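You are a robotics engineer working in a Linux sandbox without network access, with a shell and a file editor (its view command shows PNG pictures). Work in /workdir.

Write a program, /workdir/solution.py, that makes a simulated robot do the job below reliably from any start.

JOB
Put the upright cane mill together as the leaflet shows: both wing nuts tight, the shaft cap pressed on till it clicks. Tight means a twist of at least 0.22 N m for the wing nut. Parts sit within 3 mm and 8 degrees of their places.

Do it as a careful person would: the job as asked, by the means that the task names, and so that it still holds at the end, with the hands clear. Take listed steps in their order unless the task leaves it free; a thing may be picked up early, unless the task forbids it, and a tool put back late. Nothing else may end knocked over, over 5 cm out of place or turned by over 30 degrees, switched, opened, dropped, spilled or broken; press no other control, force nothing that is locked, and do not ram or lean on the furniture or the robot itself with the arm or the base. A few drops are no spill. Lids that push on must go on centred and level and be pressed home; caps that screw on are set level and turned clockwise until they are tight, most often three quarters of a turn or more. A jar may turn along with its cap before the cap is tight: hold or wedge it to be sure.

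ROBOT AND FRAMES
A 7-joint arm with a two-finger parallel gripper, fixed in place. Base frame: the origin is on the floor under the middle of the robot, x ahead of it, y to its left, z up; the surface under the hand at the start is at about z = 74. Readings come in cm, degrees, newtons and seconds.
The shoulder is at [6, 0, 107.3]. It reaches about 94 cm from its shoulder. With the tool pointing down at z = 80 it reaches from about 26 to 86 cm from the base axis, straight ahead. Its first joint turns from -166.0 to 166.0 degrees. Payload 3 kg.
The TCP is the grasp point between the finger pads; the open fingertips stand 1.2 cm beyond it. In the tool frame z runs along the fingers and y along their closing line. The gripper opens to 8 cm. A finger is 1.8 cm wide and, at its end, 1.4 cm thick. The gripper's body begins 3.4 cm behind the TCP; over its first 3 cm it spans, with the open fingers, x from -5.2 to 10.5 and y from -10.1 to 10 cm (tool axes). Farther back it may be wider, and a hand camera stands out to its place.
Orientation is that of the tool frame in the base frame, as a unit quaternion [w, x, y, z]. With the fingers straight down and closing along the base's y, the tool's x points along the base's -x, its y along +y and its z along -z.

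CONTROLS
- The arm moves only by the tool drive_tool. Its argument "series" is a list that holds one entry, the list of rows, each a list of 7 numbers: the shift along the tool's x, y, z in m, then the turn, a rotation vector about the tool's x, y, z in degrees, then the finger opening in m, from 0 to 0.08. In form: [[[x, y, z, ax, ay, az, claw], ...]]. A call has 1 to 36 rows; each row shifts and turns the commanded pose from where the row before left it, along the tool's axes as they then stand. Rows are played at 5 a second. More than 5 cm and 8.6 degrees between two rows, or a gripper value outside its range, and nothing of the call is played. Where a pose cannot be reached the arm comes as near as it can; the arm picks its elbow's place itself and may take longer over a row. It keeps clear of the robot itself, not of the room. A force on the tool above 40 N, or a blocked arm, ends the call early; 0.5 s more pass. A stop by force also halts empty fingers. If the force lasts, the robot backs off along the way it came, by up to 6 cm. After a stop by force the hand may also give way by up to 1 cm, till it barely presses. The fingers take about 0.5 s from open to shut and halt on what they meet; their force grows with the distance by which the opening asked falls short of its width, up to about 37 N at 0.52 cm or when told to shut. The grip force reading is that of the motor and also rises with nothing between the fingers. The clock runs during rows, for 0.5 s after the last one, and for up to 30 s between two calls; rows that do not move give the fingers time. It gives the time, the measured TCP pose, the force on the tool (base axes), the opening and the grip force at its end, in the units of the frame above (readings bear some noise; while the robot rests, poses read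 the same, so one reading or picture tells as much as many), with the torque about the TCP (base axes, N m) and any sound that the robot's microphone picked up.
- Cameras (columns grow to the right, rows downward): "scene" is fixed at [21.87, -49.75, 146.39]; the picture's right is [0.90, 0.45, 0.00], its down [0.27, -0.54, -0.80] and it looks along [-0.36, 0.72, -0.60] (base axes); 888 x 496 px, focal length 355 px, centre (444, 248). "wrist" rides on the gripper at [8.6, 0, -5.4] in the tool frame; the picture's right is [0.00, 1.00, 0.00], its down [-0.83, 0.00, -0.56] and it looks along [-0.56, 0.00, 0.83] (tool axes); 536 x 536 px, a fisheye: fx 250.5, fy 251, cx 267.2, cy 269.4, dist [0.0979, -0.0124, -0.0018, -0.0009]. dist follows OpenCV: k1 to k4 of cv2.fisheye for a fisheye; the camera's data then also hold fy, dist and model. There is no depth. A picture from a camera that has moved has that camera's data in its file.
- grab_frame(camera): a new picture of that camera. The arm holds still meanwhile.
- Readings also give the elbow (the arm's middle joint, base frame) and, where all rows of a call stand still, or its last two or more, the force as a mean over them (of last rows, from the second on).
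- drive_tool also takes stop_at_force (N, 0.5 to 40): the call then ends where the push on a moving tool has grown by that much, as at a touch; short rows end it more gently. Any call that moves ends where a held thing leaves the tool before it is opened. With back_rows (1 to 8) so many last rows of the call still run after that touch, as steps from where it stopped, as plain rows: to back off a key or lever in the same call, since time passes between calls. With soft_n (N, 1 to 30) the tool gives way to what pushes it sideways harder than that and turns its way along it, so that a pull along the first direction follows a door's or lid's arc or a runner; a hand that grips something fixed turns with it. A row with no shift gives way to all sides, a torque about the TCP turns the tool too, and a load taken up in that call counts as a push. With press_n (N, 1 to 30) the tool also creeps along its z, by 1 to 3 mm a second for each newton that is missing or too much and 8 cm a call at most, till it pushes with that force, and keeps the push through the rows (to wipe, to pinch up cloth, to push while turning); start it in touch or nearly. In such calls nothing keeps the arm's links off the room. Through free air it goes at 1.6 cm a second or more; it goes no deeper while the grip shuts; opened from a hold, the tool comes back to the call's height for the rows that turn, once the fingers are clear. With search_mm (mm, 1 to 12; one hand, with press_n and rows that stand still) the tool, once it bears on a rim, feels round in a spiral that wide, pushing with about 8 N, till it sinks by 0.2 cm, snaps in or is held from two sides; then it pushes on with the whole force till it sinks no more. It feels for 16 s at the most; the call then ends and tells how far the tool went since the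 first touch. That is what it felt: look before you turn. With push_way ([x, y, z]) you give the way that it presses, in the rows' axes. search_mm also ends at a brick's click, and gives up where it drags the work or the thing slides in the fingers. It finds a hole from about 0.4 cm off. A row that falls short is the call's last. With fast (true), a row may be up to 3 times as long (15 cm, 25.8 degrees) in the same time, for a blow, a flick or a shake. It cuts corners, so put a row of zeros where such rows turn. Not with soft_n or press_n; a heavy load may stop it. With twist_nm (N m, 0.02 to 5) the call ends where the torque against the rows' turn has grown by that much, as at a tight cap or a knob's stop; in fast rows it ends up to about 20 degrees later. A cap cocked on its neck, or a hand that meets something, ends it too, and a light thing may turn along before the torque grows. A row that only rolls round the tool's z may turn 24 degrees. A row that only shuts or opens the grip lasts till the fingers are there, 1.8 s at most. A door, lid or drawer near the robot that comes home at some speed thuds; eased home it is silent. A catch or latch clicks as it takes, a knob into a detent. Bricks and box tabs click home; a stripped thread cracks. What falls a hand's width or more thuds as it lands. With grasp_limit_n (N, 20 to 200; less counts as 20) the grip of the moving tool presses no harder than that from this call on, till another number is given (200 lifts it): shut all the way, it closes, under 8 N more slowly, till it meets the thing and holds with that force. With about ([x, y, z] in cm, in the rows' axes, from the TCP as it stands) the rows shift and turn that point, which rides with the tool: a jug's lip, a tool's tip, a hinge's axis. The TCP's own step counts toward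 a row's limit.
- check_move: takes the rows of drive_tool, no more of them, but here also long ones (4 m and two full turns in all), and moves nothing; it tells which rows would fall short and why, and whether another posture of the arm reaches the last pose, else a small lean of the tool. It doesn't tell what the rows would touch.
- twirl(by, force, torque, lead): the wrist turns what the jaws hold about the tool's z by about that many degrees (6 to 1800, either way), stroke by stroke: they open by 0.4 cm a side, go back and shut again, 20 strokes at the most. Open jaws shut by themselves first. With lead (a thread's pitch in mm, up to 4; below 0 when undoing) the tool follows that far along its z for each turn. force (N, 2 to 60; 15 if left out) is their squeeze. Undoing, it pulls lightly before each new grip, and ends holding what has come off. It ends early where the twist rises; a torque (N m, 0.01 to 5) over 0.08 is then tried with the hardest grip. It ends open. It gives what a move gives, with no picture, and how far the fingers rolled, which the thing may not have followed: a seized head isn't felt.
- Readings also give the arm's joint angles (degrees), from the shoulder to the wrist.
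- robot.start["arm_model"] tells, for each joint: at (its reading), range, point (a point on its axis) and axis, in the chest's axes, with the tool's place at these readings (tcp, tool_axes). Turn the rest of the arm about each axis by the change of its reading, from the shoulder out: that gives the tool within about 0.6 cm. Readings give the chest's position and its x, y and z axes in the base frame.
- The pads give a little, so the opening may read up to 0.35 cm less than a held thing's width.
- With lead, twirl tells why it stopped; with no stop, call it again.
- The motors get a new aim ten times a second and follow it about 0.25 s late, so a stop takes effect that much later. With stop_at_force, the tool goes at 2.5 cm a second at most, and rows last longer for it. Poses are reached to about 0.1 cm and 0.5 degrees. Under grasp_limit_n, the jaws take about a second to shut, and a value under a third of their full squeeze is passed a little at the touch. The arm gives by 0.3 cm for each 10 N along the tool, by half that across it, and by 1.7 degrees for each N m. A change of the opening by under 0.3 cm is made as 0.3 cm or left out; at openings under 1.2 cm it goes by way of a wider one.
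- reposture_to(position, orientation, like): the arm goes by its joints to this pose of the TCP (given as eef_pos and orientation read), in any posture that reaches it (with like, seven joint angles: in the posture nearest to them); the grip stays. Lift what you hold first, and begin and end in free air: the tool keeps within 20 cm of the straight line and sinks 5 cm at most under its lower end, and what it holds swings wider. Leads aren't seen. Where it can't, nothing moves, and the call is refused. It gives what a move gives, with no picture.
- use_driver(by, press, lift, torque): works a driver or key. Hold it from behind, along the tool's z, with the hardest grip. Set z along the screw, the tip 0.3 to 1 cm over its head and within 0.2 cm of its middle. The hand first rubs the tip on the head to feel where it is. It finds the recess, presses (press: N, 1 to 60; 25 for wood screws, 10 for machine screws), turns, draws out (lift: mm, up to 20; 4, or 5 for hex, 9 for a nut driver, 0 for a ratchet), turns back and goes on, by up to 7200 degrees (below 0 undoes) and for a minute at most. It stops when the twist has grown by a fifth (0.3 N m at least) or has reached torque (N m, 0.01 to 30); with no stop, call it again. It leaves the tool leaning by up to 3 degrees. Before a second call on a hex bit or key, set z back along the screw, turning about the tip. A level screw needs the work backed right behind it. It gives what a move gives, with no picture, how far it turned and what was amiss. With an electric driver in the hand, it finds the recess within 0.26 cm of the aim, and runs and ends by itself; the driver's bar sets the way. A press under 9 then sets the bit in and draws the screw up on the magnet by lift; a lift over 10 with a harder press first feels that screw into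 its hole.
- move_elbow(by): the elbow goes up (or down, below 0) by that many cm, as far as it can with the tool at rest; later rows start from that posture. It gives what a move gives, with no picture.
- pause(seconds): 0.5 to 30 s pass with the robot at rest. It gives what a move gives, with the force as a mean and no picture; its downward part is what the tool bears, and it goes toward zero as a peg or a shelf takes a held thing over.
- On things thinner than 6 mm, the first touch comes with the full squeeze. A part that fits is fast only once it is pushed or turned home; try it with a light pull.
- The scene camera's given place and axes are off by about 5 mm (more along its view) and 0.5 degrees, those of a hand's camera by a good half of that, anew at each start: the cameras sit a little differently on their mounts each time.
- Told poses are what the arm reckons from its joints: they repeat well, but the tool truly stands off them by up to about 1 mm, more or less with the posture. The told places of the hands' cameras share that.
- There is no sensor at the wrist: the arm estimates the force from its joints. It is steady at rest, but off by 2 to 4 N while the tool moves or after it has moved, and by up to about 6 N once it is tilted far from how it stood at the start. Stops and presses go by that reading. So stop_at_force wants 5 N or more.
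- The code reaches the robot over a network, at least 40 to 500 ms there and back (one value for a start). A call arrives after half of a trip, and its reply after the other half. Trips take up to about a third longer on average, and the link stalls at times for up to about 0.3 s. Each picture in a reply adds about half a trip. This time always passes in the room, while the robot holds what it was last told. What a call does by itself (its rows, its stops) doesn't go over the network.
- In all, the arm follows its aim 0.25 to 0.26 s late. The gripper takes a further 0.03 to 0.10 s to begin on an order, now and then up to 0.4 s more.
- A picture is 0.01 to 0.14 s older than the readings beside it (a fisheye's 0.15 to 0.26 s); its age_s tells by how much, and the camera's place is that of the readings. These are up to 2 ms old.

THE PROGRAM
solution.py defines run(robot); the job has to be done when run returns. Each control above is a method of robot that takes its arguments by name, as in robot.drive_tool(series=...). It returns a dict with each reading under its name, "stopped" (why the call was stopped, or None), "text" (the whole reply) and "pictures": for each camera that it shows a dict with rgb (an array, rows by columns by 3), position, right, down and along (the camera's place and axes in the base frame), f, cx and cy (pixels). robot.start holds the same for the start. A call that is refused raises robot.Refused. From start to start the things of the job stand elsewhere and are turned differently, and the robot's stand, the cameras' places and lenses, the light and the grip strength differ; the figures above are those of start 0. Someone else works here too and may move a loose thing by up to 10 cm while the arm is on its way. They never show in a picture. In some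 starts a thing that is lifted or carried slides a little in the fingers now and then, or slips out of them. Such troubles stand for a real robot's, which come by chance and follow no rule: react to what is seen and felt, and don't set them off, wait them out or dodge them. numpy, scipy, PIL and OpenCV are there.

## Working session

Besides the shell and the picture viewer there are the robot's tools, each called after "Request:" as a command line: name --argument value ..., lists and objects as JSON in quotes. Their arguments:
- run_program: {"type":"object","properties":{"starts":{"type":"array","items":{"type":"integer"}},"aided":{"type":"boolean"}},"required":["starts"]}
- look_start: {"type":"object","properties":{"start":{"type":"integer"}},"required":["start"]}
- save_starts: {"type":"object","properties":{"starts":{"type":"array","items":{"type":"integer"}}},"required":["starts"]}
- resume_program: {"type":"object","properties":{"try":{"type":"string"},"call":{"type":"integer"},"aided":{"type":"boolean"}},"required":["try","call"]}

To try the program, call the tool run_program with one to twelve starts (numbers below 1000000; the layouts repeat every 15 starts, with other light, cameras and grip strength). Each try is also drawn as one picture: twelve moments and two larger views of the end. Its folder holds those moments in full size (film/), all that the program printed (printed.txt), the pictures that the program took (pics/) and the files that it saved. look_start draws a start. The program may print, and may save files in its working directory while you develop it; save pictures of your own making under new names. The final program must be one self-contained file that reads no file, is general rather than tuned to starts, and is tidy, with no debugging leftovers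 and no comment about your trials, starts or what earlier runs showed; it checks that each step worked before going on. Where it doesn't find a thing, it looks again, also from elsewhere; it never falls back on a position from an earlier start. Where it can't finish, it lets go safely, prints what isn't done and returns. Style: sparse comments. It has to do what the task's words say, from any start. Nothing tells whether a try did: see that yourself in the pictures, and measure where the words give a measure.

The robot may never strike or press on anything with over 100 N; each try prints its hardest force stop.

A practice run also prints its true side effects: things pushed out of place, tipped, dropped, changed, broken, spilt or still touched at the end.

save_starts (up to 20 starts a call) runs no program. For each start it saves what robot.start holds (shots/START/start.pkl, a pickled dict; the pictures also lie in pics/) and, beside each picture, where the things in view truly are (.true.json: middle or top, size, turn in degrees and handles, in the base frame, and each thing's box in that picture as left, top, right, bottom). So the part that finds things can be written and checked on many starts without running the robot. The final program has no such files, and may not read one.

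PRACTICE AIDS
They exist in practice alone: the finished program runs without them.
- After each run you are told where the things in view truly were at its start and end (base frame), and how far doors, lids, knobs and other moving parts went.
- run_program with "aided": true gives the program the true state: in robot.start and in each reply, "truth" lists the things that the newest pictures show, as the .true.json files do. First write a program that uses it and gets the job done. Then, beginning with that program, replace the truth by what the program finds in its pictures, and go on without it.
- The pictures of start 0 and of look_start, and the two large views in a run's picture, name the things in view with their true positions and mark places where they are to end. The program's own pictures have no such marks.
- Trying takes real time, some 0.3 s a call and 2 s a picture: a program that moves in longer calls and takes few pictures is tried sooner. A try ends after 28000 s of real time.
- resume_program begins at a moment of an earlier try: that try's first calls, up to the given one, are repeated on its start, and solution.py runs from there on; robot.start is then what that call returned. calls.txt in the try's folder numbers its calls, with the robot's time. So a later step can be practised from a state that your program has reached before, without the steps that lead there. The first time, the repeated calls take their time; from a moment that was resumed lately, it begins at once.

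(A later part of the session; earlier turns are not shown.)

```bash
cd /workdir && cat build.sh && cat src/a_geom.py src/b_shapes.py
```

```text
#!/bin/bash
cd /workdir; cat src/[a-y]_*.py > core.py
if [ -n "$1" ]; then cat core.py $1 > solution.py; else cat core.py src/z_run.py > solution.py; fi
"""Assembles the upright cane mill. Lengths are in cm, angles in degrees, poses are 4x4 matrices."""
import functools
import itertools

import cv2
import numpy as np
from scipy import ndimage
from scipy.spatial import ConvexHull
from scipy.spatial.transform import Rotation

EX, EY, UP = np.eye(3)
TOOL_DOWN = np.diag([-1.0, 1.0, -1.0, 1.0])


# ---------------------------------------------------------------- geometry

def unit(v):
    v = np.asarray(v, float)
    return v / (np.linalg.norm(v, axis=-1, keepdims=True) + 1e-12)


def shift(*xyz):
    T = np.eye(4)
    T[:3, 3] = xyz[0] if len(xyz) == 1 else xyz
    return T


def spin(rotvec, pivot=(0, 0, 0)):
    T = np.eye(4)
    T[:3, :3] = Rotation.from_rotvec(rotvec, degrees=True).as_matrix()
    T[:3, 3] = pivot - T[:3, :3] @ pivot
    return T


def rx(angle):
    return spin(EX * angle)


def ry(angle):
    return spin(EY * angle)


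def rz(angle):
    return spin(UP * angle)


def inv(T):
    out = np.eye(4)
    out[:3, :3] = T[:3, :3].T
    out[:3, 3] = -T[:3, :3].T @ T[:3, 3]
    return out


def apply(T, points):
    return np.asarray(points, float) @ T[:3, :3].T + T[:3, 3]


def rotvec(T):
    return Rotation.from_matrix(T[:3, :3]).as_rotvec(degrees=True)


def heading(v):
    return float(np.degrees(np.arctan2(v[1], v[0])))


def toward(angle):
    return np.array([np.cos(np.radians(angle)), np.sin(np.radians(angle)), 0.0])


def yaw_of(T):
    return heading(T[:3, 0])


def tilt_of(T):
    return float(np.degrees(np.arccos(np.clip(T[2, 2], -1, 1))))


def wrap(angle, period=360.0):
    return (angle + period / 2) % period - period / 2


def gap(A, B):
    return float(np.linalg.norm(A[:3, 3] - B[:3, 3]))


def flat_gap(A, B):
    return float(np.linalg.norm(A[:2, 3] - B[:2, 3]))


def between(A, B, t):
    T = A @ spin(rotvec(inv(A) @ B) * t)
    T[:3, 3] = A[:3, 3] * (1 - t) + B[:3, 3] * t
    return T


def raised(T, height):
    return shift(0, 0, height) @ T


def ring(radius, count, z=0.0, phase=0.0):
    a = np.radians(phase) + np.arange(count) * 2 * np.pi / count
    return np.stack([radius * np.cos(a), radius * np.sin(a), np.full(count, z)], 1)


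def cuboid(xs, ys, zs):
    return np.array(list(itertools.product(xs, ys, zs)), float)


class Solid:
    """A convex body."""

    def __init__(self, points):
        hull = ConvexHull(points)
        planes = np.unique(np.round(hull.equations, 4), axis=0)
        self.normals, self.offsets = planes[:, :3], planes[:, 3]
        self.corners, self.faces = hull.points[hull.vertices], hull.points[hull.simplices]
        self.centre = (self.corners.min(0) + self.corners.max(0)) / 2
        self.radius = np.linalg.norm(self.corners - self.centre, axis=1).max()

    def distance(self, points):
        return (points @ self.normals.T + self.offsets).max(-1)

    def hides(self, points, eye):
        rays = eye - points
        t = np.clip(((self.centre - points) * rays).sum(1) / (rays * rays).sum(1), 0, 1)
        hidden = np.linalg.norm(points + t[:, None] * rays - self.centre, axis=1) < self.radius
        if hidden.any():
            depth = points[hidden] @ self.normals.T + self.offsets + 0.03
            rate = rays[hidden] @ self.normals.T + 1e-12
            t = -depth / rate
            enter = np.where(rate < 0, t, 0).max(1).clip(0)
            hidden[hidden] = np.where(rate > 0, t, 1).min(1) > enter
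        return hidden


class Shape:
    """A union of convex bodies with the edges that a camera sees on it."""

    def __init__(self, spacing=0.15, grain=0.35):
        self.spacing, self.grain = spacing, grain
        self.solids, self.cones = [], []
        self.edges = np.zeros((0, 4, 3))
        self.tags = np.zeros(0, object)

    def _add(self, points, tangents, one, other, tag):
        new = np.stack(np.broadcast_arrays(points, tangents, one, other), 1)
        self.edges = np.concatenate([self.edges, new])
        self.tags = np.concatenate([self.tags, [tag] * len(new)])

    def body(self, points):
        self.solids.append(Solid(points))

    def line(self, a, b, one, other=None, tag=''):
        a, b = np.asarray(a, float), np.asarray(b, float)
        n = max(1, round(np.linalg.norm(b - a) / self.spacing))
        t = (np.arange(n)[:, None] + 0.5) / n
        self._add(a + t * (b - a), unit(b - a), one, one if other is None else other, tag)

    def circle(self, radius, z, one=(0, 1), other=(0, 1), at=(0, 0), tag=''):
        """one and other are the (radial, axial) normals of the faces that meet there."""
        out = ring(1.0, max(12, round(2 * np.pi * radius / self.spacing)))
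        self._add(out * radius + [*at, z], np.cross(UP, out),
                  out * one[0] + UP * one[1], out * other[0] + UP * other[1], tag)

    def round(self, r0, z0, z1, r1=None, at=(0, 0), rims=(True, True), tag=''):
        r1 = r0 if r1 is None else r1
        self.body(np.vstack([ring(r0, 20, z0), ring(r1, 20, z1)]) + [*at, 0])
        self.cones.append((np.array([*at, 0.0]), r0, z0, r1, z1, tag))
        side = unit([z1 - z0, r0 - r1])
        if rims[0]:
            self.circle(r0, z0, side, (0, -1), at, tag + ' foot')
        if rims[1]:
            self.circle(r1, z1, side, (0, 1), at, tag + ' top')

    def outline(self, corners, z, up=1, walls=True, T=np.eye(4), tag=''):
        """The edges of a flat face; its corners go counter-clockwise."""
        pts = apply(T, [[x, y, z] for x, y in np.asarray(corners)[:, :2]])
        face = T[:3, 2] * up
        for a, b in zip(pts, np.roll(pts, -1, 0)):
            self.line(a, b, face, unit(np.cross(b - a, T[:3, 2])) if walls else face, tag)

    def prism(self, corners, z0, z1, T=np.eye(4), solid=True, uprights=True, tag=''):
        flat = np.array([[x, y, 0] for x, y in np.asarray(corners)[:, :2]], float)
        if solid:
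            self.body(apply(T, np.vstack([flat + UP * z0, flat + UP * z1])))
        self.outline(corners, z0, -1, T=T, tag=tag + ' foot')
        self.outline(corners, z1, 1, T=T, tag=tag + ' top')
        if uprights:
            walls = unit(np.cross(np.roll(flat, -1, 0) - flat, UP)) @ T[:3, :3].T
            for p, one, other in zip(flat, walls, np.roll(walls, 1, 0)):
                self.line(apply(T, p + UP * z0), apply(T, p + UP * z1), one, other, tag + ' side')

    def hides(self, points, eye):
        hidden = np.zeros(len(points), bool)
        for solid in self.solids:
            hidden |= solid.hides(points, eye)
        return hidden

    def distance(self, points):
        return np.min([solid.distance(points) for solid in self.solids], 0)

    def points(self):
        """Points all over the surface."""
        points = []
        for face in (face for solid in self.solids for face in solid.faces):
            n = int(np.linalg.norm(face - np.roll(face, 1, 0), axis=1).max() / 0.3) + 1
            i, j = np.nonzero(np.add.outer(np.arange(n + 1), np.arange(n + 1)) <= n)
            points.append(np.stack([i, j, n - i - j], 1) / n @ face)
        points = np.vstack(points)
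        points = points[self.distance(points) > -0.05]
        return points[np.unique(np.round(points / self.grain), axis=0, return_index=True)[1]]

    def contour(self, eye):
        """Points, tangents and tags of the edges and silhouettes seen from eye."""
        rays = unit(eye - self.edges[:, 0])
        facing = np.maximum((rays * self.edges[:, 2]).sum(1), (rays * self.edges[:, 3]).sum(1)) > 0.05
        points, tangents, tags = [self.edges[facing, 0]], [self.edges[facing, 1]], [self.tags[facing]]
        for at, r0, z0, r1, z1, tag in self.cones:
            e = eye - at
            cosine = (r0 + (r1 - r0) * (e[2] - z0) / (z1 - z0)) / (np.hypot(e[0], e[1]) + 1e-9)
            if abs(cosine) < 0.95:
                n = max(1, round((z1 - z0) / self.spacing))
                t = (np.arange(n)[:, None] + 0.5) / n
                for sign in (-1, 1):
                    out = toward(heading(e) + sign * np.degrees(np.arccos(cosine)))
                    a, b = at + out * r0 + UP * z0, at + out * r1 + UP * z1
                    points.append(a + t * (b - a))
                    tangents.append(np.tile(unit(b - a), (n, 1)))
                    tags.append(np.array([tag + ' wall'] * n, object))
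        points, tangents, tags = np.vstack(points), np.vstack(tangents), np.concatenate(tags)
        seen = ~self.hides(points, eye)
        return points[seen], tangents[seen], tags[seen]


# ---------------------------------------------------------------- the parts and the hand

PITCH = 5.1
POST_X = 11.5
TRAY_Z = 3.6
BOSS_Z = 5.6
POST_Z = 14.8
STUD_Z = 17.8
TEETH = 14


def rounded_box(x, y, radius, steps=5):
    return np.vstack([ring(radius, 4 * steps, phase=90 * k)[:steps + 1, :2] + [sx * (x - radius), sy * (y - radius)]
                      for k, (sx, sy) in enumerate([(1, 1), (-1, 1), (-1, -1), (1, -1)])])


def hexagon(flats):
    return ring(flats / np.sqrt(3), 6, phase=30)


def make_frame():
    """x runs to the right as seen from the spout, which lies on the -y side."""
    s = Shape(0.3, 0.6)
    tray = rounded_box(13.4, 5.0, 2.0)
    for sign in (-1, 1):
        s.body(cuboid((-12, 12), (4.7 * sign, 4.95 * sign), (2, TRAY_Z + 0.75)))
        s.body(cuboid((13.05 * sign, 13.35 * sign), (-3.5, 3.5), (2, TRAY_Z + 0.75)))
        s.body(np.vstack([cuboid((9.8 * sign, 12.6 * sign), (-8.8, 8.8), (0, 0.4)),
                          cuboid((10.2 * sign, 12.2 * sign), (-4.5, 4.5), (2.6,))]))
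    s.body(cuboid((-1.4, 1.4), (-9.0, -4.5), (2.2, 4.0)))
    s.body(np.vstack([np.c_[tray, np.full(len(tray), z)] for z in (0.0, TRAY_Z)]))
    s.outline(tray, TRAY_Z + 0.8, tag='tray')
    for x in (-PITCH, 0, PITCH):
        s.round(1.79, TRAY_Z, BOSS_Z, at=(x, 0), rims=(False, True), tag=f'boss{x}')
        s.circle(1.075, BOSS_Z - 0.03, at=(x, 0), tag=f'bore{x}')
    for x in (-POST_X, POST_X):
        s.round(1.3, TRAY_Z, POST_Z, 1.1, at=(x, 0), rims=(False, True), tag=f'post{x}')
        s.round(0.39, POST_Z, STUD_Z - 0.15, at=(x, 0), rims=(False, False), tag=f'stud{x}')
        s.round(0.39, STUD_Z - 0.15, STUD_Z, 0.3, at=(x, 0), rims=(False, True), tag=f'studtip{x}')
    return s


def make_bush():
    s = Shape()
    s.round(1.0, 0.06, 1.4, rims=(True, False), tag='barrel')
    s.round(1.48, 1.4, 2.18, tag='flange')
    s.circle(0.78, 2.2, tag='bore')
    return s


def make_gear():
    s = Shape()
    tooth = np.array([[2.1, -0.27], [2.5, -0.23], [2.85, -0.07], [2.85, 0.07], [2.5, 0.23], [2.1, 0.27]])
    teeth = [apply(rz(k * 360 / TEETH), np.c_[tooth, np.zeros(6)]) for k in range(TEETH)]
    s.prism(np.vstack(teeth), 0, 1.2, solid=False, uprights=False, tag='teeth')
    s.body(np.vstack([ring(2.12, 20), ring(2.12, 20, 1.2)]))
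    for t in teeth:
        s.body(np.vstack([t, t + UP * 1.2]))
    s.round(1.35, 1.2, 2.2, rims=(False, True), tag='hub')
    s.outline(hexagon(1.7), 2.2, walls=False, tag='hex')
    return s


def make_roller(long):
    s = Shape(0.2)
    s.round(0.69, 0.1, 2.0, rims=(False, False), tag='stub')
    s.round(2.43, 2.05, 7.83, tag='drum')
    s.prism(hexagon(1.55), 7.85, 9.8, tag='hex')
    if long:
        s.round(0.69, 9.8, 12.4, rims=(False, True), tag='journal')
        s.prism(hexagon(1.1), 12.5, 15.5, tag='drive')
        s.round(0.4, 15.5, 17.05, rims=(False, False), tag='tip')
        s.round(0.4, 17.05, 17.2, 0.27, rims=(False, True), tag='tipend')
    else:
        s.round(0.69, 9.8, 12.9, rims=(False, False), tag='journal')
        s.round(0.69, 12.9, 13.1, 0.53, rims=(False, True), tag='tipend')
    return s


def make_plate():
    s = Shape(0.3)
    s.prism(rounded_box(13.5, 2.32, 2.1), 0, 1.4, uprights=False, tag='plate')
    for z, up in ((0, -1), (1.4, 1)):
        for x, radius in ((-POST_X, 0.47), (-PITCH, 1.09), (0, 1.09), (PITCH, 1.09), (POST_X, 0.47)):
            s.circle(radius, z, (0, up), (0, up), (x, 0), f'hole{x}')
    return s


def make_nut():
    s = Shape(0.12)
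    s.round(0.95, 0, 1.3, 0.73, tag='body')
    s.circle(0.48, 0, (0, -1), (0, -1), tag='bore')
    wing = np.array([[0.85, 0.3], [1.33, 0.38], [2.18, 1.5], [2.15, 2.05], [1.85, 2.38], [1.3, 2.3], [0.68, 1.25]])
    for turn in (0, 180):
        s.prism(wing, -0.17, 0.17, rz(turn) @ rx(90), uprights=False, tag='wing')
    return s


def make_cap():
    s = Shape()
    s.round(1.1, 0.03, 1.2, rims=(True, False), tag='side')
    s.round(1.1, 1.2, 1.45, 1.16, rims=(False, False), tag='bead')
    s.round(1.16, 1.45, 1.92, 0.92, rims=(False, True), tag='crown')
    return s


def make_crank():
    """The hub's foot is the origin; the arm runs along x."""
    s = Shape(0.25)
    s.round(1.28, 0, 3.35, tag='hub')
    s.outline(hexagon(1.12), 3.38, walls=False, tag='hex')
    s.prism([(0.5, -0.87), (15.4, -0.87), (15.4, 0.87), (0.5, 0.87)], 2.45, 3.35, uprights=False, tag='arm')
    s.round(1.2, 4.6, 8.6, at=(14.75, 0), rims=(False, False), tag='handle')
    s.body(np.vstack([ring(0.8, 12, 3.35), ring(1.15, 12, 4.6), ring(1.15, 12, 8.6), ring(0.9, 12, 9.6)]) + [14.75, 0, 0])
    return s


def make_finger():
    """The finger on the +y side, its pad's face at y = 0."""
    s = Shape()
    s.body(cuboid((-0.92, 0.92), (0, 1.5), (-0.62, 1.22)))
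    s.body(np.vstack([cuboid((-0.92, 0.92), (0.75, 1.6), (-0.55,)), cuboid((-1.08, 1.08), (1.6, 2.7), (-2.5,))]))
    s.body(cuboid((-1.08, 1.08), (0.9, 2.7), (-4.0, -2.5)))
    return s


def make_pad_marks():
    s = Shape(0.06)
    for side in (-1, 1):
        x, face = 0.87 * side, EX * side
        s.line((x, 0.15, 0.9), (x, 0.75, 0.9), face, tag='tip')
        s.line((x, 0.93, -0.4), (x, 0.93, 0.75), face, tag='seam')
        s.line((x, 1.45, -0.4), (x, 1.45, 0.75), face, tag='back')
        s.line((-0.83 * side, 0.15, -0.58), (-0.83 * side, 0.65, -0.58), face, tag='far')
    s.line((-0.65, 0.8, -0.58), (0.65, 0.8, -0.58), -UP, tag='root')
    return s


def make_palm():
    s = Shape()
    s.body(np.vstack([cuboid((-1.6, 1.6), (-9.6, 9.6), (-3.6,)), cuboid((-2.2, 2.2), (-10.3, 10.3), (-4.8,)),
                      cuboid((-2.7, 2.7), (-10.3, 10.3), (-11.0,))]))
    return s


def make_hand():
    """All that is fixed to the tool, apart from the fingers."""
    s = make_palm()
    s.body(cuboid((-5.25, -2.5), (-1.7, 1.7), (-8.6, -4.7)))
    s.body(apply(shift(9.2, 0, -6.9) @ ry(-34), cuboid((-1.35, 1.35), (-1.35, 1.35), (-1.3, 1.3))))
    s.body(np.vstack([cuboid((2.5,), (-0.6, 0.6), (-10.5, -9.0)), cuboid((8.5,), (-0.6, 0.6), (-8.2, -6.6))]))
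    s.body(cuboid((-4.2, 4.2), (-10.3, 10.8), (-16.5, -11.5)))
    s.body(np.vstack([ring(5.0, 8, -11.0), ring(5.5, 8, -27.0)]))
    return s


HAND = make_hand()
FRAME, FINGER, PAD_MARKS, PALM = make_frame(), make_finger(), make_pad_marks(), make_palm()
SHAPES = {'bush': make_bush(), 'gear': make_gear(), 'short': make_roller(False), 'long': make_roller(True),
          'plate': make_plate(), 'nut': make_nut(), 'cap': make_cap(), 'crank': make_crank()}


def finger_poses(tool, opening):
    return [tool @ rz(turn) @ shift(0, opening / 2, 0) for turn in (0, 180)]
```

```bash
cd /workdir && cat src/c_vision.py src/e_arm.py src/f_plan.py dev.py
```

```text
# ---------------------------------------------------------------- pictures and model fitting

def camera_pose(picture):
    T = shift(picture['position'])
    axes = np.array([picture['right'], picture['down'], picture['along']], float).T
    T[:3, :3] = Rotation.from_matrix(axes).as_matrix()
    return T


class View:
    """One picture. A wrist picture follows rig.mount, the calibrated place of the camera on the tool."""

    def __init__(self, picture, rig=None, opening=8.0):
        self.rgb = np.ascontiguousarray(picture['rgb'])
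        self.focal = np.array([picture['f'], picture.get('fy', picture['f'])])
        self.centre = np.array([picture['cx'], picture['cy']])
        self.dist = picture['dist'] if picture.get('model') == 'fisheye' else None
        self.told, self.rig, self.opening = camera_pose(picture), rig, opening
        lab = cv2.cvtColor(self.rgb.astype(np.float32) / 255, cv2.COLOR_RGB2Lab)
        lab[..., 0] = 20 * np.sqrt(lab[..., 0] + 4)
        self.lab = cv2.GaussianBlur(lab, (0, 0), 0.6)

    @property
    def tool(self):
        return self.told @ inv(self.rig.told_mount)

    @property
    def pose(self):
        return self.told if self.rig is None else self.tool @ self.rig.mount

    @property
    def eye(self):
        return self.pose[:3, 3]

    def _stretch(self, angle):
        return 1 + sum(k * angle ** (2 * i + 2) for i, k in enumerate(self.dist))

    def project(self, points):
        c = apply(inv(self.pose), points)
        if self.dist is None:
            return self.centre + self.focal * c[..., :2] / np.maximum(c[..., 2:], 1e-3)
        r = np.linalg.norm(c[..., :2], axis=-1, keepdims=True) + 1e-9
        angle = np.minimum(np.arctan2(r, c[..., 2:]), 1.5)
        return self.centre + self.focal * c[..., :2] / r * angle * self._stretch(angle)

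    def rays(self, pixels):
        xy = (np.asarray(pixels, float) - self.centre) / self.focal
        r = np.linalg.norm(xy, axis=-1, keepdims=True) + 1e-9
        angle = np.arctan(r)
        if self.dist is not None:
            for _ in range(8):
                angle = r / self._stretch(angle)
        return np.concatenate([xy / r * np.sin(angle), np.cos(angle)], -1) @ self.pose[:3, :3].T

    def on_level(self, pixels, z):
        rays = self.rays(pixels)
        return self.eye + rays * (z - self.eye[2]) / np.minimum(rays[..., 2:], -1e-3)

    def inside(self, pixels, margin=4):
        height, width = self.rgb.shape[:2]
        ok = ((pixels >= margin) & (pixels < np.array([width, height]) - 1 - margin)).all(-1)
        if self.dist is not None:
            ok &= np.linalg.norm((pixels - self.centre) / self.focal, axis=-1) < 1.17
        return ok

    def hand(self):
        if self.rig is None:
            return []
        return [(PALM, self.tool)] + [(FINGER, T) for T in finger_poses(self.tool, self.opening)]

    def sees(self, points, blockers=(), past_hand=False):
        seen = self.inside(self.project(points))
        for shape, T in [*([] if past_hand else self.hand()), *blockers]:
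            back = inv(T)
            seen[seen] = ~shape.hides(apply(back, points[seen]), apply(back, self.eye))
        return seen

    def sample(self, pixels, image=None):
        flat = pixels.reshape(len(pixels), -1, 2).astype(np.float32)
        out = cv2.remap(self.lab if image is None else image, flat, None, cv2.INTER_LINEAR,
                        borderMode=cv2.BORDER_REPLICATE)
        return out.reshape(pixels.shape[:-1] + out.shape[2:])


def visible_edges(shape, T, view, blockers=(), only=None):
    points, tangents, tags = shape.contour(apply(inv(T), view.eye))
    points, tangents = apply(T, points), tangents @ T[:3, :3].T
    keep = view.sees(points, blockers, shape is PAD_MARKS) & (np.abs((unit(points - view.eye) * tangents).sum(1)) < 0.97)
    if only:
        keep &= np.array([tag.startswith(only) for tag in tags], bool)
    return points[keep], tangents[keep], tags[keep]


def match_edges(view, points, tangents, reach):
    """For each edge point: its miss in pixels, the miss's gradient in space, and a weight."""
    pixels = view.project(points)
    jacobian = np.stack([(view.project(points + 0.01 * e) - pixels) / 0.01 for e in np.eye(3)], -1)
    along = unit((jacobian @ tangents[..., None])[..., 0])
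    across = along[:, ::-1] * [1, -1]
    steps = np.arange(-reach - 1, reach + 1.01, 0.5)
    line = pixels[:, None] + steps[:, None] * across[:, None]
    colour = np.mean([view.sample(line + k * along[:, None]) for k in (-1, 0, 1)], 0)
    slope = np.linalg.norm(colour[:, 2:] - colour[:, :-2], axis=-1)
    inner, steps = slope[:, 1:-1], steps[2:-2]
    peaks = np.where((inner >= slope[:, :-2]) & (inner > slope[:, 2:]), inner, 0)
    best = (np.sqrt(peaks) * np.exp(-(steps / reach) ** 2)).argmax(1)
    rows = np.arange(len(points))
    left, top, right = (slope[rows, best + k] for k in range(3))
    miss = steps[best] + 0.25 * np.clip((left - right) / np.minimum(left - 2 * top + right, -1e-6), -1, 1)
    strength = peaks[rows, best]
    return miss, (across[:, None] @ jacobian)[:, 0], strength ** 2 / (strength ** 2 + 25)


FLAT = (1, 1, 0, 0, 0, 1)
SLIDE = (1, 1, 0, 0, 0, 0)
FREE = (1, 1, 1, 1, 1, 1)


def fit(shape, T, views, freedom=FLAT, reaches=(5, 3, 2, 1.5), blockers=(), only=None, axes=None, pivot=None):
    """Moves a pose onto the edges in the pictures and tells what share of them it explains.

    freedom scales the expected shifts (0.5 cm) and turns (10 degrees) along the given axes.
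    """
    axes = np.eye(3) if axes is None else axes[:3, :3]
    scale = np.array(freedom) * np.repeat([0.5, np.radians(10)], 3)
    pivot = np.zeros(3) if pivot is None else pivot
    total, share = np.zeros(6), 0.0
    for reach in reaches:
        terms = []
        for view in views:
            points, tangents, _ = visible_edges(shape, T, view, blockers, only)
            if len(points):
                terms.append((points, *match_edges(view, points, tangents, reach)))
        if sum(len(term[0]) for term in terms) < 10:
            return T, 0.0
        points, miss, gradient, weight = (np.concatenate(column) for column in zip(*terms))
        centre = apply(T, pivot)
        A = np.hstack([gradient @ axes, np.cross(points - centre, gradient) @ axes]) * scale
        step = np.zeros(6)
        for _ in range(6):
            w = weight / (1 + ((miss - A @ step) / (0.3 * reach)) ** 2)
            step = np.linalg.solve((A.T * w) @ A + 4 * np.eye(6), (A.T * w) @ miss - 4 * total)
        total += step
        share = float(np.mean(weight * np.exp(-(miss - A @ step) ** 2)))
        step *= scale
        T = shift(axes @ step[:3]) @ spin(axes @ np.degrees(step[3:]), centre) @ T
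    return T, share


def calibrate(rig, views, things, fingers=True, reaches=(8, 6, 4, 3, 2, 2, 1.5, 1.5)):
    """Fits the wrist camera's mount together with the poses of [shape, pose] things that stand level."""
    size = 6 + 4 * len(things)
    prior = np.diag([1 / 0.3 ** 2] * 3 + [1 / np.radians(0.4) ** 2] * 3 + [1, 1, 10, 10] * len(things))
    total = np.zeros(size)
    for reach in reaches:
        blocks = []
        for view in views:
            tool = view.tool
            targets = [(k, shape, T) for k, (shape, T) in enumerate(things)]
            targets += [(None, PAD_MARKS, T) for T in finger_poses(tool, view.opening) if fingers]
            for k, shape, T in targets:
                others = [thing for i, thing in enumerate(things) if i != k]
                points, tangents, _ = visible_edges(shape, T, view, others)
                if not len(points):
                    continue
                miss, gradient, weight = match_edges(view, points, tangents, reach)
                A = np.zeros((len(points), size))
                A[:, :3] = -gradient @ tool[:3, :3]
                A[:, 3:6] = -np.cross(points - view.eye, gradient) @ tool[:3, :3]
                if k is not None:
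                    A[:, 6 + 4 * k:9 + 4 * k] = gradient
                    A[:, 9 + 4 * k] = np.cross(points - T[:3, 3], gradient)[:, 2]
                blocks.append((A, miss, weight))
        A, miss, weight = (np.concatenate(column) for column in zip(*blocks))
        step = np.zeros(size)
        for _ in range(6):
            w = weight / (1 + ((miss - A @ step) / (0.3 * reach)) ** 2)
            step = np.linalg.solve((A.T * w) @ A + prior, (A.T * w) @ miss - prior @ total)
        total += step
        rig.mount = shift(step[:3]) @ spin(np.degrees(step[3:6]), rig.mount[:3, 3]) @ rig.mount
        for thing, move in zip(things, step[6:].reshape(-1, 4)):
            thing[1] = shift(move[:3]) @ thing[1] @ rz(np.degrees(move[3]))
    return float(np.mean(weight * np.exp(-(miss - A @ step) ** 2)))


# ---------------------------------------------------------------- the arm

class Trouble(Exception):
    """A step did not go as planned."""


class Lost(Trouble):
    """The part has left the fingers."""


class Kinematics:
    """Works on whole batches of joint angles or poses."""

    def __init__(self, start):
        model, chest = start['arm_model'], np.array(start['chest position'])
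        self.home, self.limits = np.array(model['at']), np.array(model['range'])
        self.points, self.axes = np.array(model['point']) + chest, unit(model['axis'])
        self.tool = shift(model['tcp'] + chest)
        self.tool[:3, :3] = Rotation.from_matrix(np.transpose(model['tool_axes'])).as_matrix()
        self.shoulder = self.points[0]

    def forward(self, joints):
        """Tool poses, and the points and axes of the joints."""
        T = np.tile(np.eye(4), (len(joints), 1, 1))
        points, axes = [], []
        for point, axis, angles in zip(self.points, self.axes, (joints - self.home).T):
            points.append(T[:, :3, :3] @ point + T[:, :3, 3])
            axes.append(T[:, :3, :3] @ axis)
            step = np.tile(np.eye(4), (len(joints), 1, 1))
            step[:, :3, :3] = Rotation.from_rotvec(angles[:, None] * axis, degrees=True).as_matrix()
            step[:, :3, 3] = point - step[:, :3, :3] @ point
            T = T @ step
        return T @ self.tool, np.stack(points, 1), np.stack(axes, 1)

    def inverse(self, poses, seed=None):
        """Joint angles for the poses, and how awkward each is (inf: out of reach)."""
        poses = np.asarray(poses)
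        if seed is None:
            away = poses[:, :2, 3] - self.shoulder[:2]
            azimuth = np.degrees(np.arctan2(away[:, 1], away[:, 0]))
            upright = poses[:, :3, 1] - poses[:, 2:3, 1] * (poses[:, :3, 2] - UP) / (poses[:, 2:3, 2] - 1.0001)
            yaw = np.degrees(np.arctan2(-upright[:, 0], upright[:, 1]))
            joints = np.tile([0.0, 30, 0, 95, 0, 55, 0], (len(poses), 1))
            joints[:, 0], joints[:, 6] = azimuth, wrap(azimuth - yaw + 45) - 45
        else:
            joints = np.array(np.broadcast_to(seed, (len(poses), 7)), float)
        low, high = self.limits.T + [[4], [-4]]
        low[3] = 30
        for k in range(45):
            T, points, axes = self.forward(joints)
            turn = Rotation.from_matrix(poses[:, :3, :3] @ T[:, :3, :3].transpose(0, 2, 1)).as_rotvec()
            error = np.hstack([poses[:, :3, 3] - T[:, :3, 3], 25 * turn])
            J = np.concatenate([np.cross(axes, T[:, None, :3, 3] - points), 25 * axes], 2).transpose(0, 2, 1)
            ease = np.zeros_like(joints)
            if k < 35:
                ease[:, 2] = -0.1 * joints[:, 2]
                ease += 0.3 * (np.clip(joints, low + 15, high - 15) - joints)
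            ease = np.radians(ease)
            rest = error - (J @ ease[..., None])[..., 0]
            gram = J @ J.transpose(0, 2, 1) + 4 * np.eye(6)
            step = np.degrees(ease + (J.transpose(0, 2, 1) @ np.linalg.solve(gram, rest[..., None]))[..., 0])
            step /= np.maximum(1, np.abs(step).max(1, keepdims=True) / 12)
            joints = np.clip(joints + step, low, high)
        room = np.minimum(joints - low, high - joints)
        strain = (np.clip(1 - room / 20, 0, 1) ** 2).sum(1) * 2 + np.clip(1 - joints[:, 5] / 20, 0, 2)
        strain += 0.3 * (joints[:, 2] / 45) ** 2
        return joints, np.where(np.linalg.norm(error, axis=1) < 0.15, strain, np.inf)

    def links(self, joints):
        """Centres of balls that hold the wrist and the forearm."""
        points = self.forward(joints[None])[1][0]
        return np.array([points[4] + t * (points[3] - points[4]) for t in (0, 0.2, 0.4, 0.6)])


def eased(count):
    t = np.arange(1, count + 1) / count
    return t if count < 3 else 0.5 * t + 0.25 * (1 - np.cos(np.pi * t))


class Arm:
    def __init__(self, robot, start):
        self.robot, self.kin = robot, Kinematics(start)
        self.read(start)
        self.claw = self.opening
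        self.mounts = [inv(self.tool) @ camera_pose(start['pictures']['wrist'])]
        self.told_mount = self.mount = self.mounts[0]

    def read(self, reply):
        w, x, y, z = reply['orientation']
        self.tool = shift(reply['eef_pos'])
        self.tool[:3, :3] = Rotation.from_quat([x, y, z, w]).as_matrix()
        self.joints, self.opening = np.array(reply['joint angles']), reply['grip_width']
        self.force, self.torque = np.array(reply['contact_force']), np.array(reply['torque'])
        self.stopped, self.text = reply['stopped'], reply['text']

    def look(self):
        picture = self.robot.grab_frame(camera='wrist')['pictures']['wrist']
        self.mounts.append(inv(self.tool) @ camera_pose(picture))
        return View(picture, self, self.opening)

    def average_mount(self):
        """Takes the noise of the pose readings out of the camera's told place on the tool."""
        mean = shift(np.mean([T[:3, 3] for T in self.mounts], 0))
        mean[:3, :3] = Rotation.from_matrix([T[:3, :3] for T in self.mounts]).mean().as_matrix()
        self.told_mount = self.mount = mean

    def play(self, poses, claw=None, **options):
        """Drives through the poses and tells whether it got to the end."""
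        self.claw = self.claw if claw is None else float(np.clip(claw, 0, 8))
        rows = []
        for A, B in zip([self.tool, *poses], poses):
            step = inv(A) @ B
            rows.append([*map(float, step[:3, 3] / 100), *map(float, rotvec(step)), self.claw / 100])
        for i in range(0, len(rows), 36):
            self.read(self.robot.drive_tool(series=[rows[i:i + 36]], **options))
            if self.stopped:
                return False
        return True

    @staticmethod
    def segment(A, B, stride=4.0, swing=8.0):
        rows = max(gap(A, B) / stride, np.linalg.norm(rotvec(inv(A) @ B)) / swing)
        return [between(A, B, t) for t in eased(int(rows * 1.35) + 1)]

    def line(self, T, stride=4.0, swing=8.0, rest=0, **options):
        return self.play(self.segment(self.tool, T, stride, swing) + [T] * rest, **options)

    def settle(self, T, within=0.035, tries=4):
        """Small corrections against the friction of the joints."""
        for k in range(tries):
            turn = np.linalg.norm(rotvec(inv(self.tool) @ T))
            if flat_gap(self.tool, T) < within and gap(self.tool, T) < 3 * within and turn < 0.8:
                break
            goal = between(self.tool, T, 1.0 if k == 0 or gap(self.tool, T) > 0.3 else 0.7)
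            if turn < 0.5:
                goal[:3, :3] = self.tool[:3, :3]
            if not self.line(goal, 1.5):
                return False
        return gap(self.tool, T) < 0.3

    def grip(self, opening, **options):
        self.play([self.tool], opening, **options)

    def roll(self, angle, **options):
        count = int(abs(angle) / 12) + 1
        return self.play([self.tool @ rz(angle * (k + 1) / count) for k in range(count)], **options)


# ---------------------------------------------------------------- planning

LINK_RADIUS = 8.0


class Solids:
    """Distances from many points to several convex bodies at once."""

    def __init__(self, shape):
        self.planes = np.vstack([np.c_[s.normals, s.offsets] for s in shape.solids]).astype(np.float32)
        self.ends = np.cumsum([0] + [len(s.offsets) for s in shape.solids])
        self.corners = np.vstack([s.corners for s in shape.solids])

    def distance(self, points):
        if not len(points):
            return np.inf
        d = self.planes[:, :3] @ points.T.astype(np.float32) + self.planes[:, 3:]
        return float(min(d[a:b].max(0).min() for a, b in zip(self.ends, self.ends[1:])))


HAND_SOLIDS, FINGER_SOLIDS = Solids(HAND), Solids(FINGER)


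class Obstacles:
    def __init__(self, things, table):
        self.table = table
        self.points = np.vstack([np.zeros((0, 3))] + [apply(T, shape.points) for shape, T in things])

    def near(self, T, radius=38.0):
        out = Obstacles([], self.table)
        out.points = self.points[np.linalg.norm(self.points[:, :2] - T[:2, 3], axis=1) < radius]
        return out

    def room(self, tool, opening):
        """Clearances of the hand's body and of the fingers; the fingertips may come near the table."""
        local = apply(inv(tool), self.points)
        local = local[(np.abs(local - [2.5, 0, -12]) < [12, 15, 18]).all(1)]
        body = min(HAND_SOLIDS.distance(local), apply(tool, HAND_SOLIDS.corners)[:, 2].min() - self.table)
        local[:, 1] = np.abs(local[:, 1]) - opening / 2
        fingers = FINGER_SOLIDS.distance(local[(np.abs(local - [0, 1, -1]) < [4, 5, 6]).all(1)])
        tips = min(apply(T, FINGER_SOLIDS.corners)[:, 2].min() for T in finger_poses(tool, opening)) - self.table
        return body, fingers if tips > 0.25 else min(fingers, 3 * tips - 0.1)

    def room_for_links(self, centres):
        room = centres[:, 2].min() - self.table
        if len(self.points):
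            room = min(room, np.linalg.norm(self.points[::3, None] - centres, axis=2).min())
        return room - LINK_RADIUS

    def room_for_part(self, shape, T):
        local = apply(inv(T), self.points)
        low, high = shape.points.min(0) - 3, shape.points.max(0) + 3
        local = local[((local > low) & (local < high)).all(1)]
        room = apply(T, shape.points)[:, 2].min() - self.table
        return min(room, shape.distance(local).min()) if len(local) else room


def hold(at, pitch=0.0, turn=0.0, depth=0.0):
    """A tool pose in a part's frame: the pads meet the point at, depth beyond the TCP."""
    return shift(at) @ rz(turn) @ ry(-pitch) @ TOOL_DOWN @ shift(0, 0, -depth)


def tightness(body, fingers):
    if body < 0.25 or fingers < 0.08:
        return np.inf
    return 3 * max(0.0, 1 - body / 1.5) ** 2 + 1.5 * max(0.0, 1 - fingers / 0.6) ** 2


def best_pose(kin, obstacles, poses, opening, costs=0.0, lifts=(0.0,), lift_cost=1.0, column=(1.5, 3, 5, 8, 12, 17)):
    """The cheapest of the tool poses that can be come at from straight above: (cost, index, lift, joints)."""
    best = (np.inf, None, None, None)
    joints, strain = kin.inverse(poses) if isinstance(poses, list) else poses[1:]
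    poses = poses if isinstance(poses, list) else poses[0]
    costs = strain + costs
    for i in np.argsort(costs):
        if costs[i] >= best[0]:
            break
        for lift in lifts:
            cost = costs[i] + lift * lift_cost
            if cost >= best[0]:
                break
            rooms = [obstacles.room(raised(poses[i], lift), opening)]
            if cost + tightness(*rooms[0]) >= best[0]:
                continue
            rooms += [obstacles.room(raised(poses[i], lift + height), opening) for height in column]
            links = obstacles.room_for_links(kin.links(joints[i]) + UP * lift)
            body, fingers = np.min(rooms, 0)
            cost += tightness(min(body, links), fingers)
            if cost < best[0]:
                best = (cost, i, lift, joints[i])
    return best

from core import *
import pickle, glob, json
from vis import save, gam
np.set_printoptions(precision=3,suppress=True,linewidth=200)
def load(f): return pickle.load(open(f,'rb'))
class Rig0:
    def __init__(s):
        s.told_mount=shift(8.62,0,-5.415)@ry(-34.2)@rz(90); s.mount=s.told_mount.copy()
def loadview(f,rig):
    p=load(f); return View(p,rig,p.get('grip',8.0))
def overlay(view,items,size=400,centre=None,half=None,g=.6,blockers=()):
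    pts=[view.project(visible_edges(s,T,view,blockers)[0]) for s,T in items]; pts=np.vstack(pts) if pts else np.zeros((0,2))
    if centre is None:
        if not len(pts): return np.zeros((size,size,3),np.uint8)
        lo,hi=pts.min(0),pts.max(0); c=(lo+hi)/2; half=half or (hi-lo).max()/2+8
    else: c=np.array(centre) if len(centre)==2 else view.project(np.array(centre))
    k=size/2/half
    M=np.array([[k,0,size/2-k*c[0]],[0,k,size/2-k*c[1]]])
    im=cv2.warpAffine(gam(view.rgb,g),M,(size,size),flags=cv2.INTER_CUBIC)
    for p in pts@M[:,:2].T+M[:,2]: cv2.circle(im,(int(p[0]*16),int(p[1]*16)),12,(255,0,255),-1,cv2.LINE_AA,4)
    return im
def tagfit(shape,obs,reach=3,centre=False,blockers=()):
    """obs: list of (view,T)"""
    acc={}
    for v,T in obs:
        P,Tn,tags=visible_edges(shape,T,v,blockers)
        if not len(P): continue
        m,g,w=match_edges(v,P,Tn,reach)
        Pl=apply(inv(T),P); tl=Tn@T[:3,:3]; gl=g@T[:3,:3]; eye=apply(inv(T),v.eye)
        for t in set(tags):
            k=tags==t
            if t.endswith('wall') or t.endswith('side'):
                o=unit(np.cross(Pl[k]-eye,tl[k]))
                at=[c[0] for c in shape.cones if c[5]+' wall'==t]; at=at[0] if at else np.zeros(3)
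                o*=np.sign(((Pl[k]-at)*o*[1,1,0]).sum(1))[:,None]
            else: o=unit(np.cross(tl[k],UP))
            acc.setdefault(t,[]).append((np.c_[(gl[k]*o).sum(1),gl[k][:,2],gl[k][:,:2]*centre],m[k],w[k]))
    for t in sorted(acc):
        A,m,w=(np.concatenate(c) for c in zip(*acc[t])); x=np.zeros(4)
        if t.endswith('wall') or t.endswith('side'): A[:,1]=0
        for _ in range(15):
            ww=w/(1+((m-A@x)/.5)**2); x=np.linalg.solve((A.T*ww)@A+np.eye(4)*5,(A.T*ww)@m)
        print(f'{t:16s} n={len(m):4d} dr={x[0]:+.3f} dz={x[1]:+.3f}'+(f' dx={x[2]:+.3f} dy={x[3]:+.3f}' if centre else '')+f' share {np.mean(w*np.exp(-(m-A@x)**2)):.2f} w {w.mean():.2f}')
def mounterr(rig):
    return np.r_[rig.mount[:3,3]-rig.told_mount[:3,3],rotvec(rig.mount@inv(rig.told_mount))]
```

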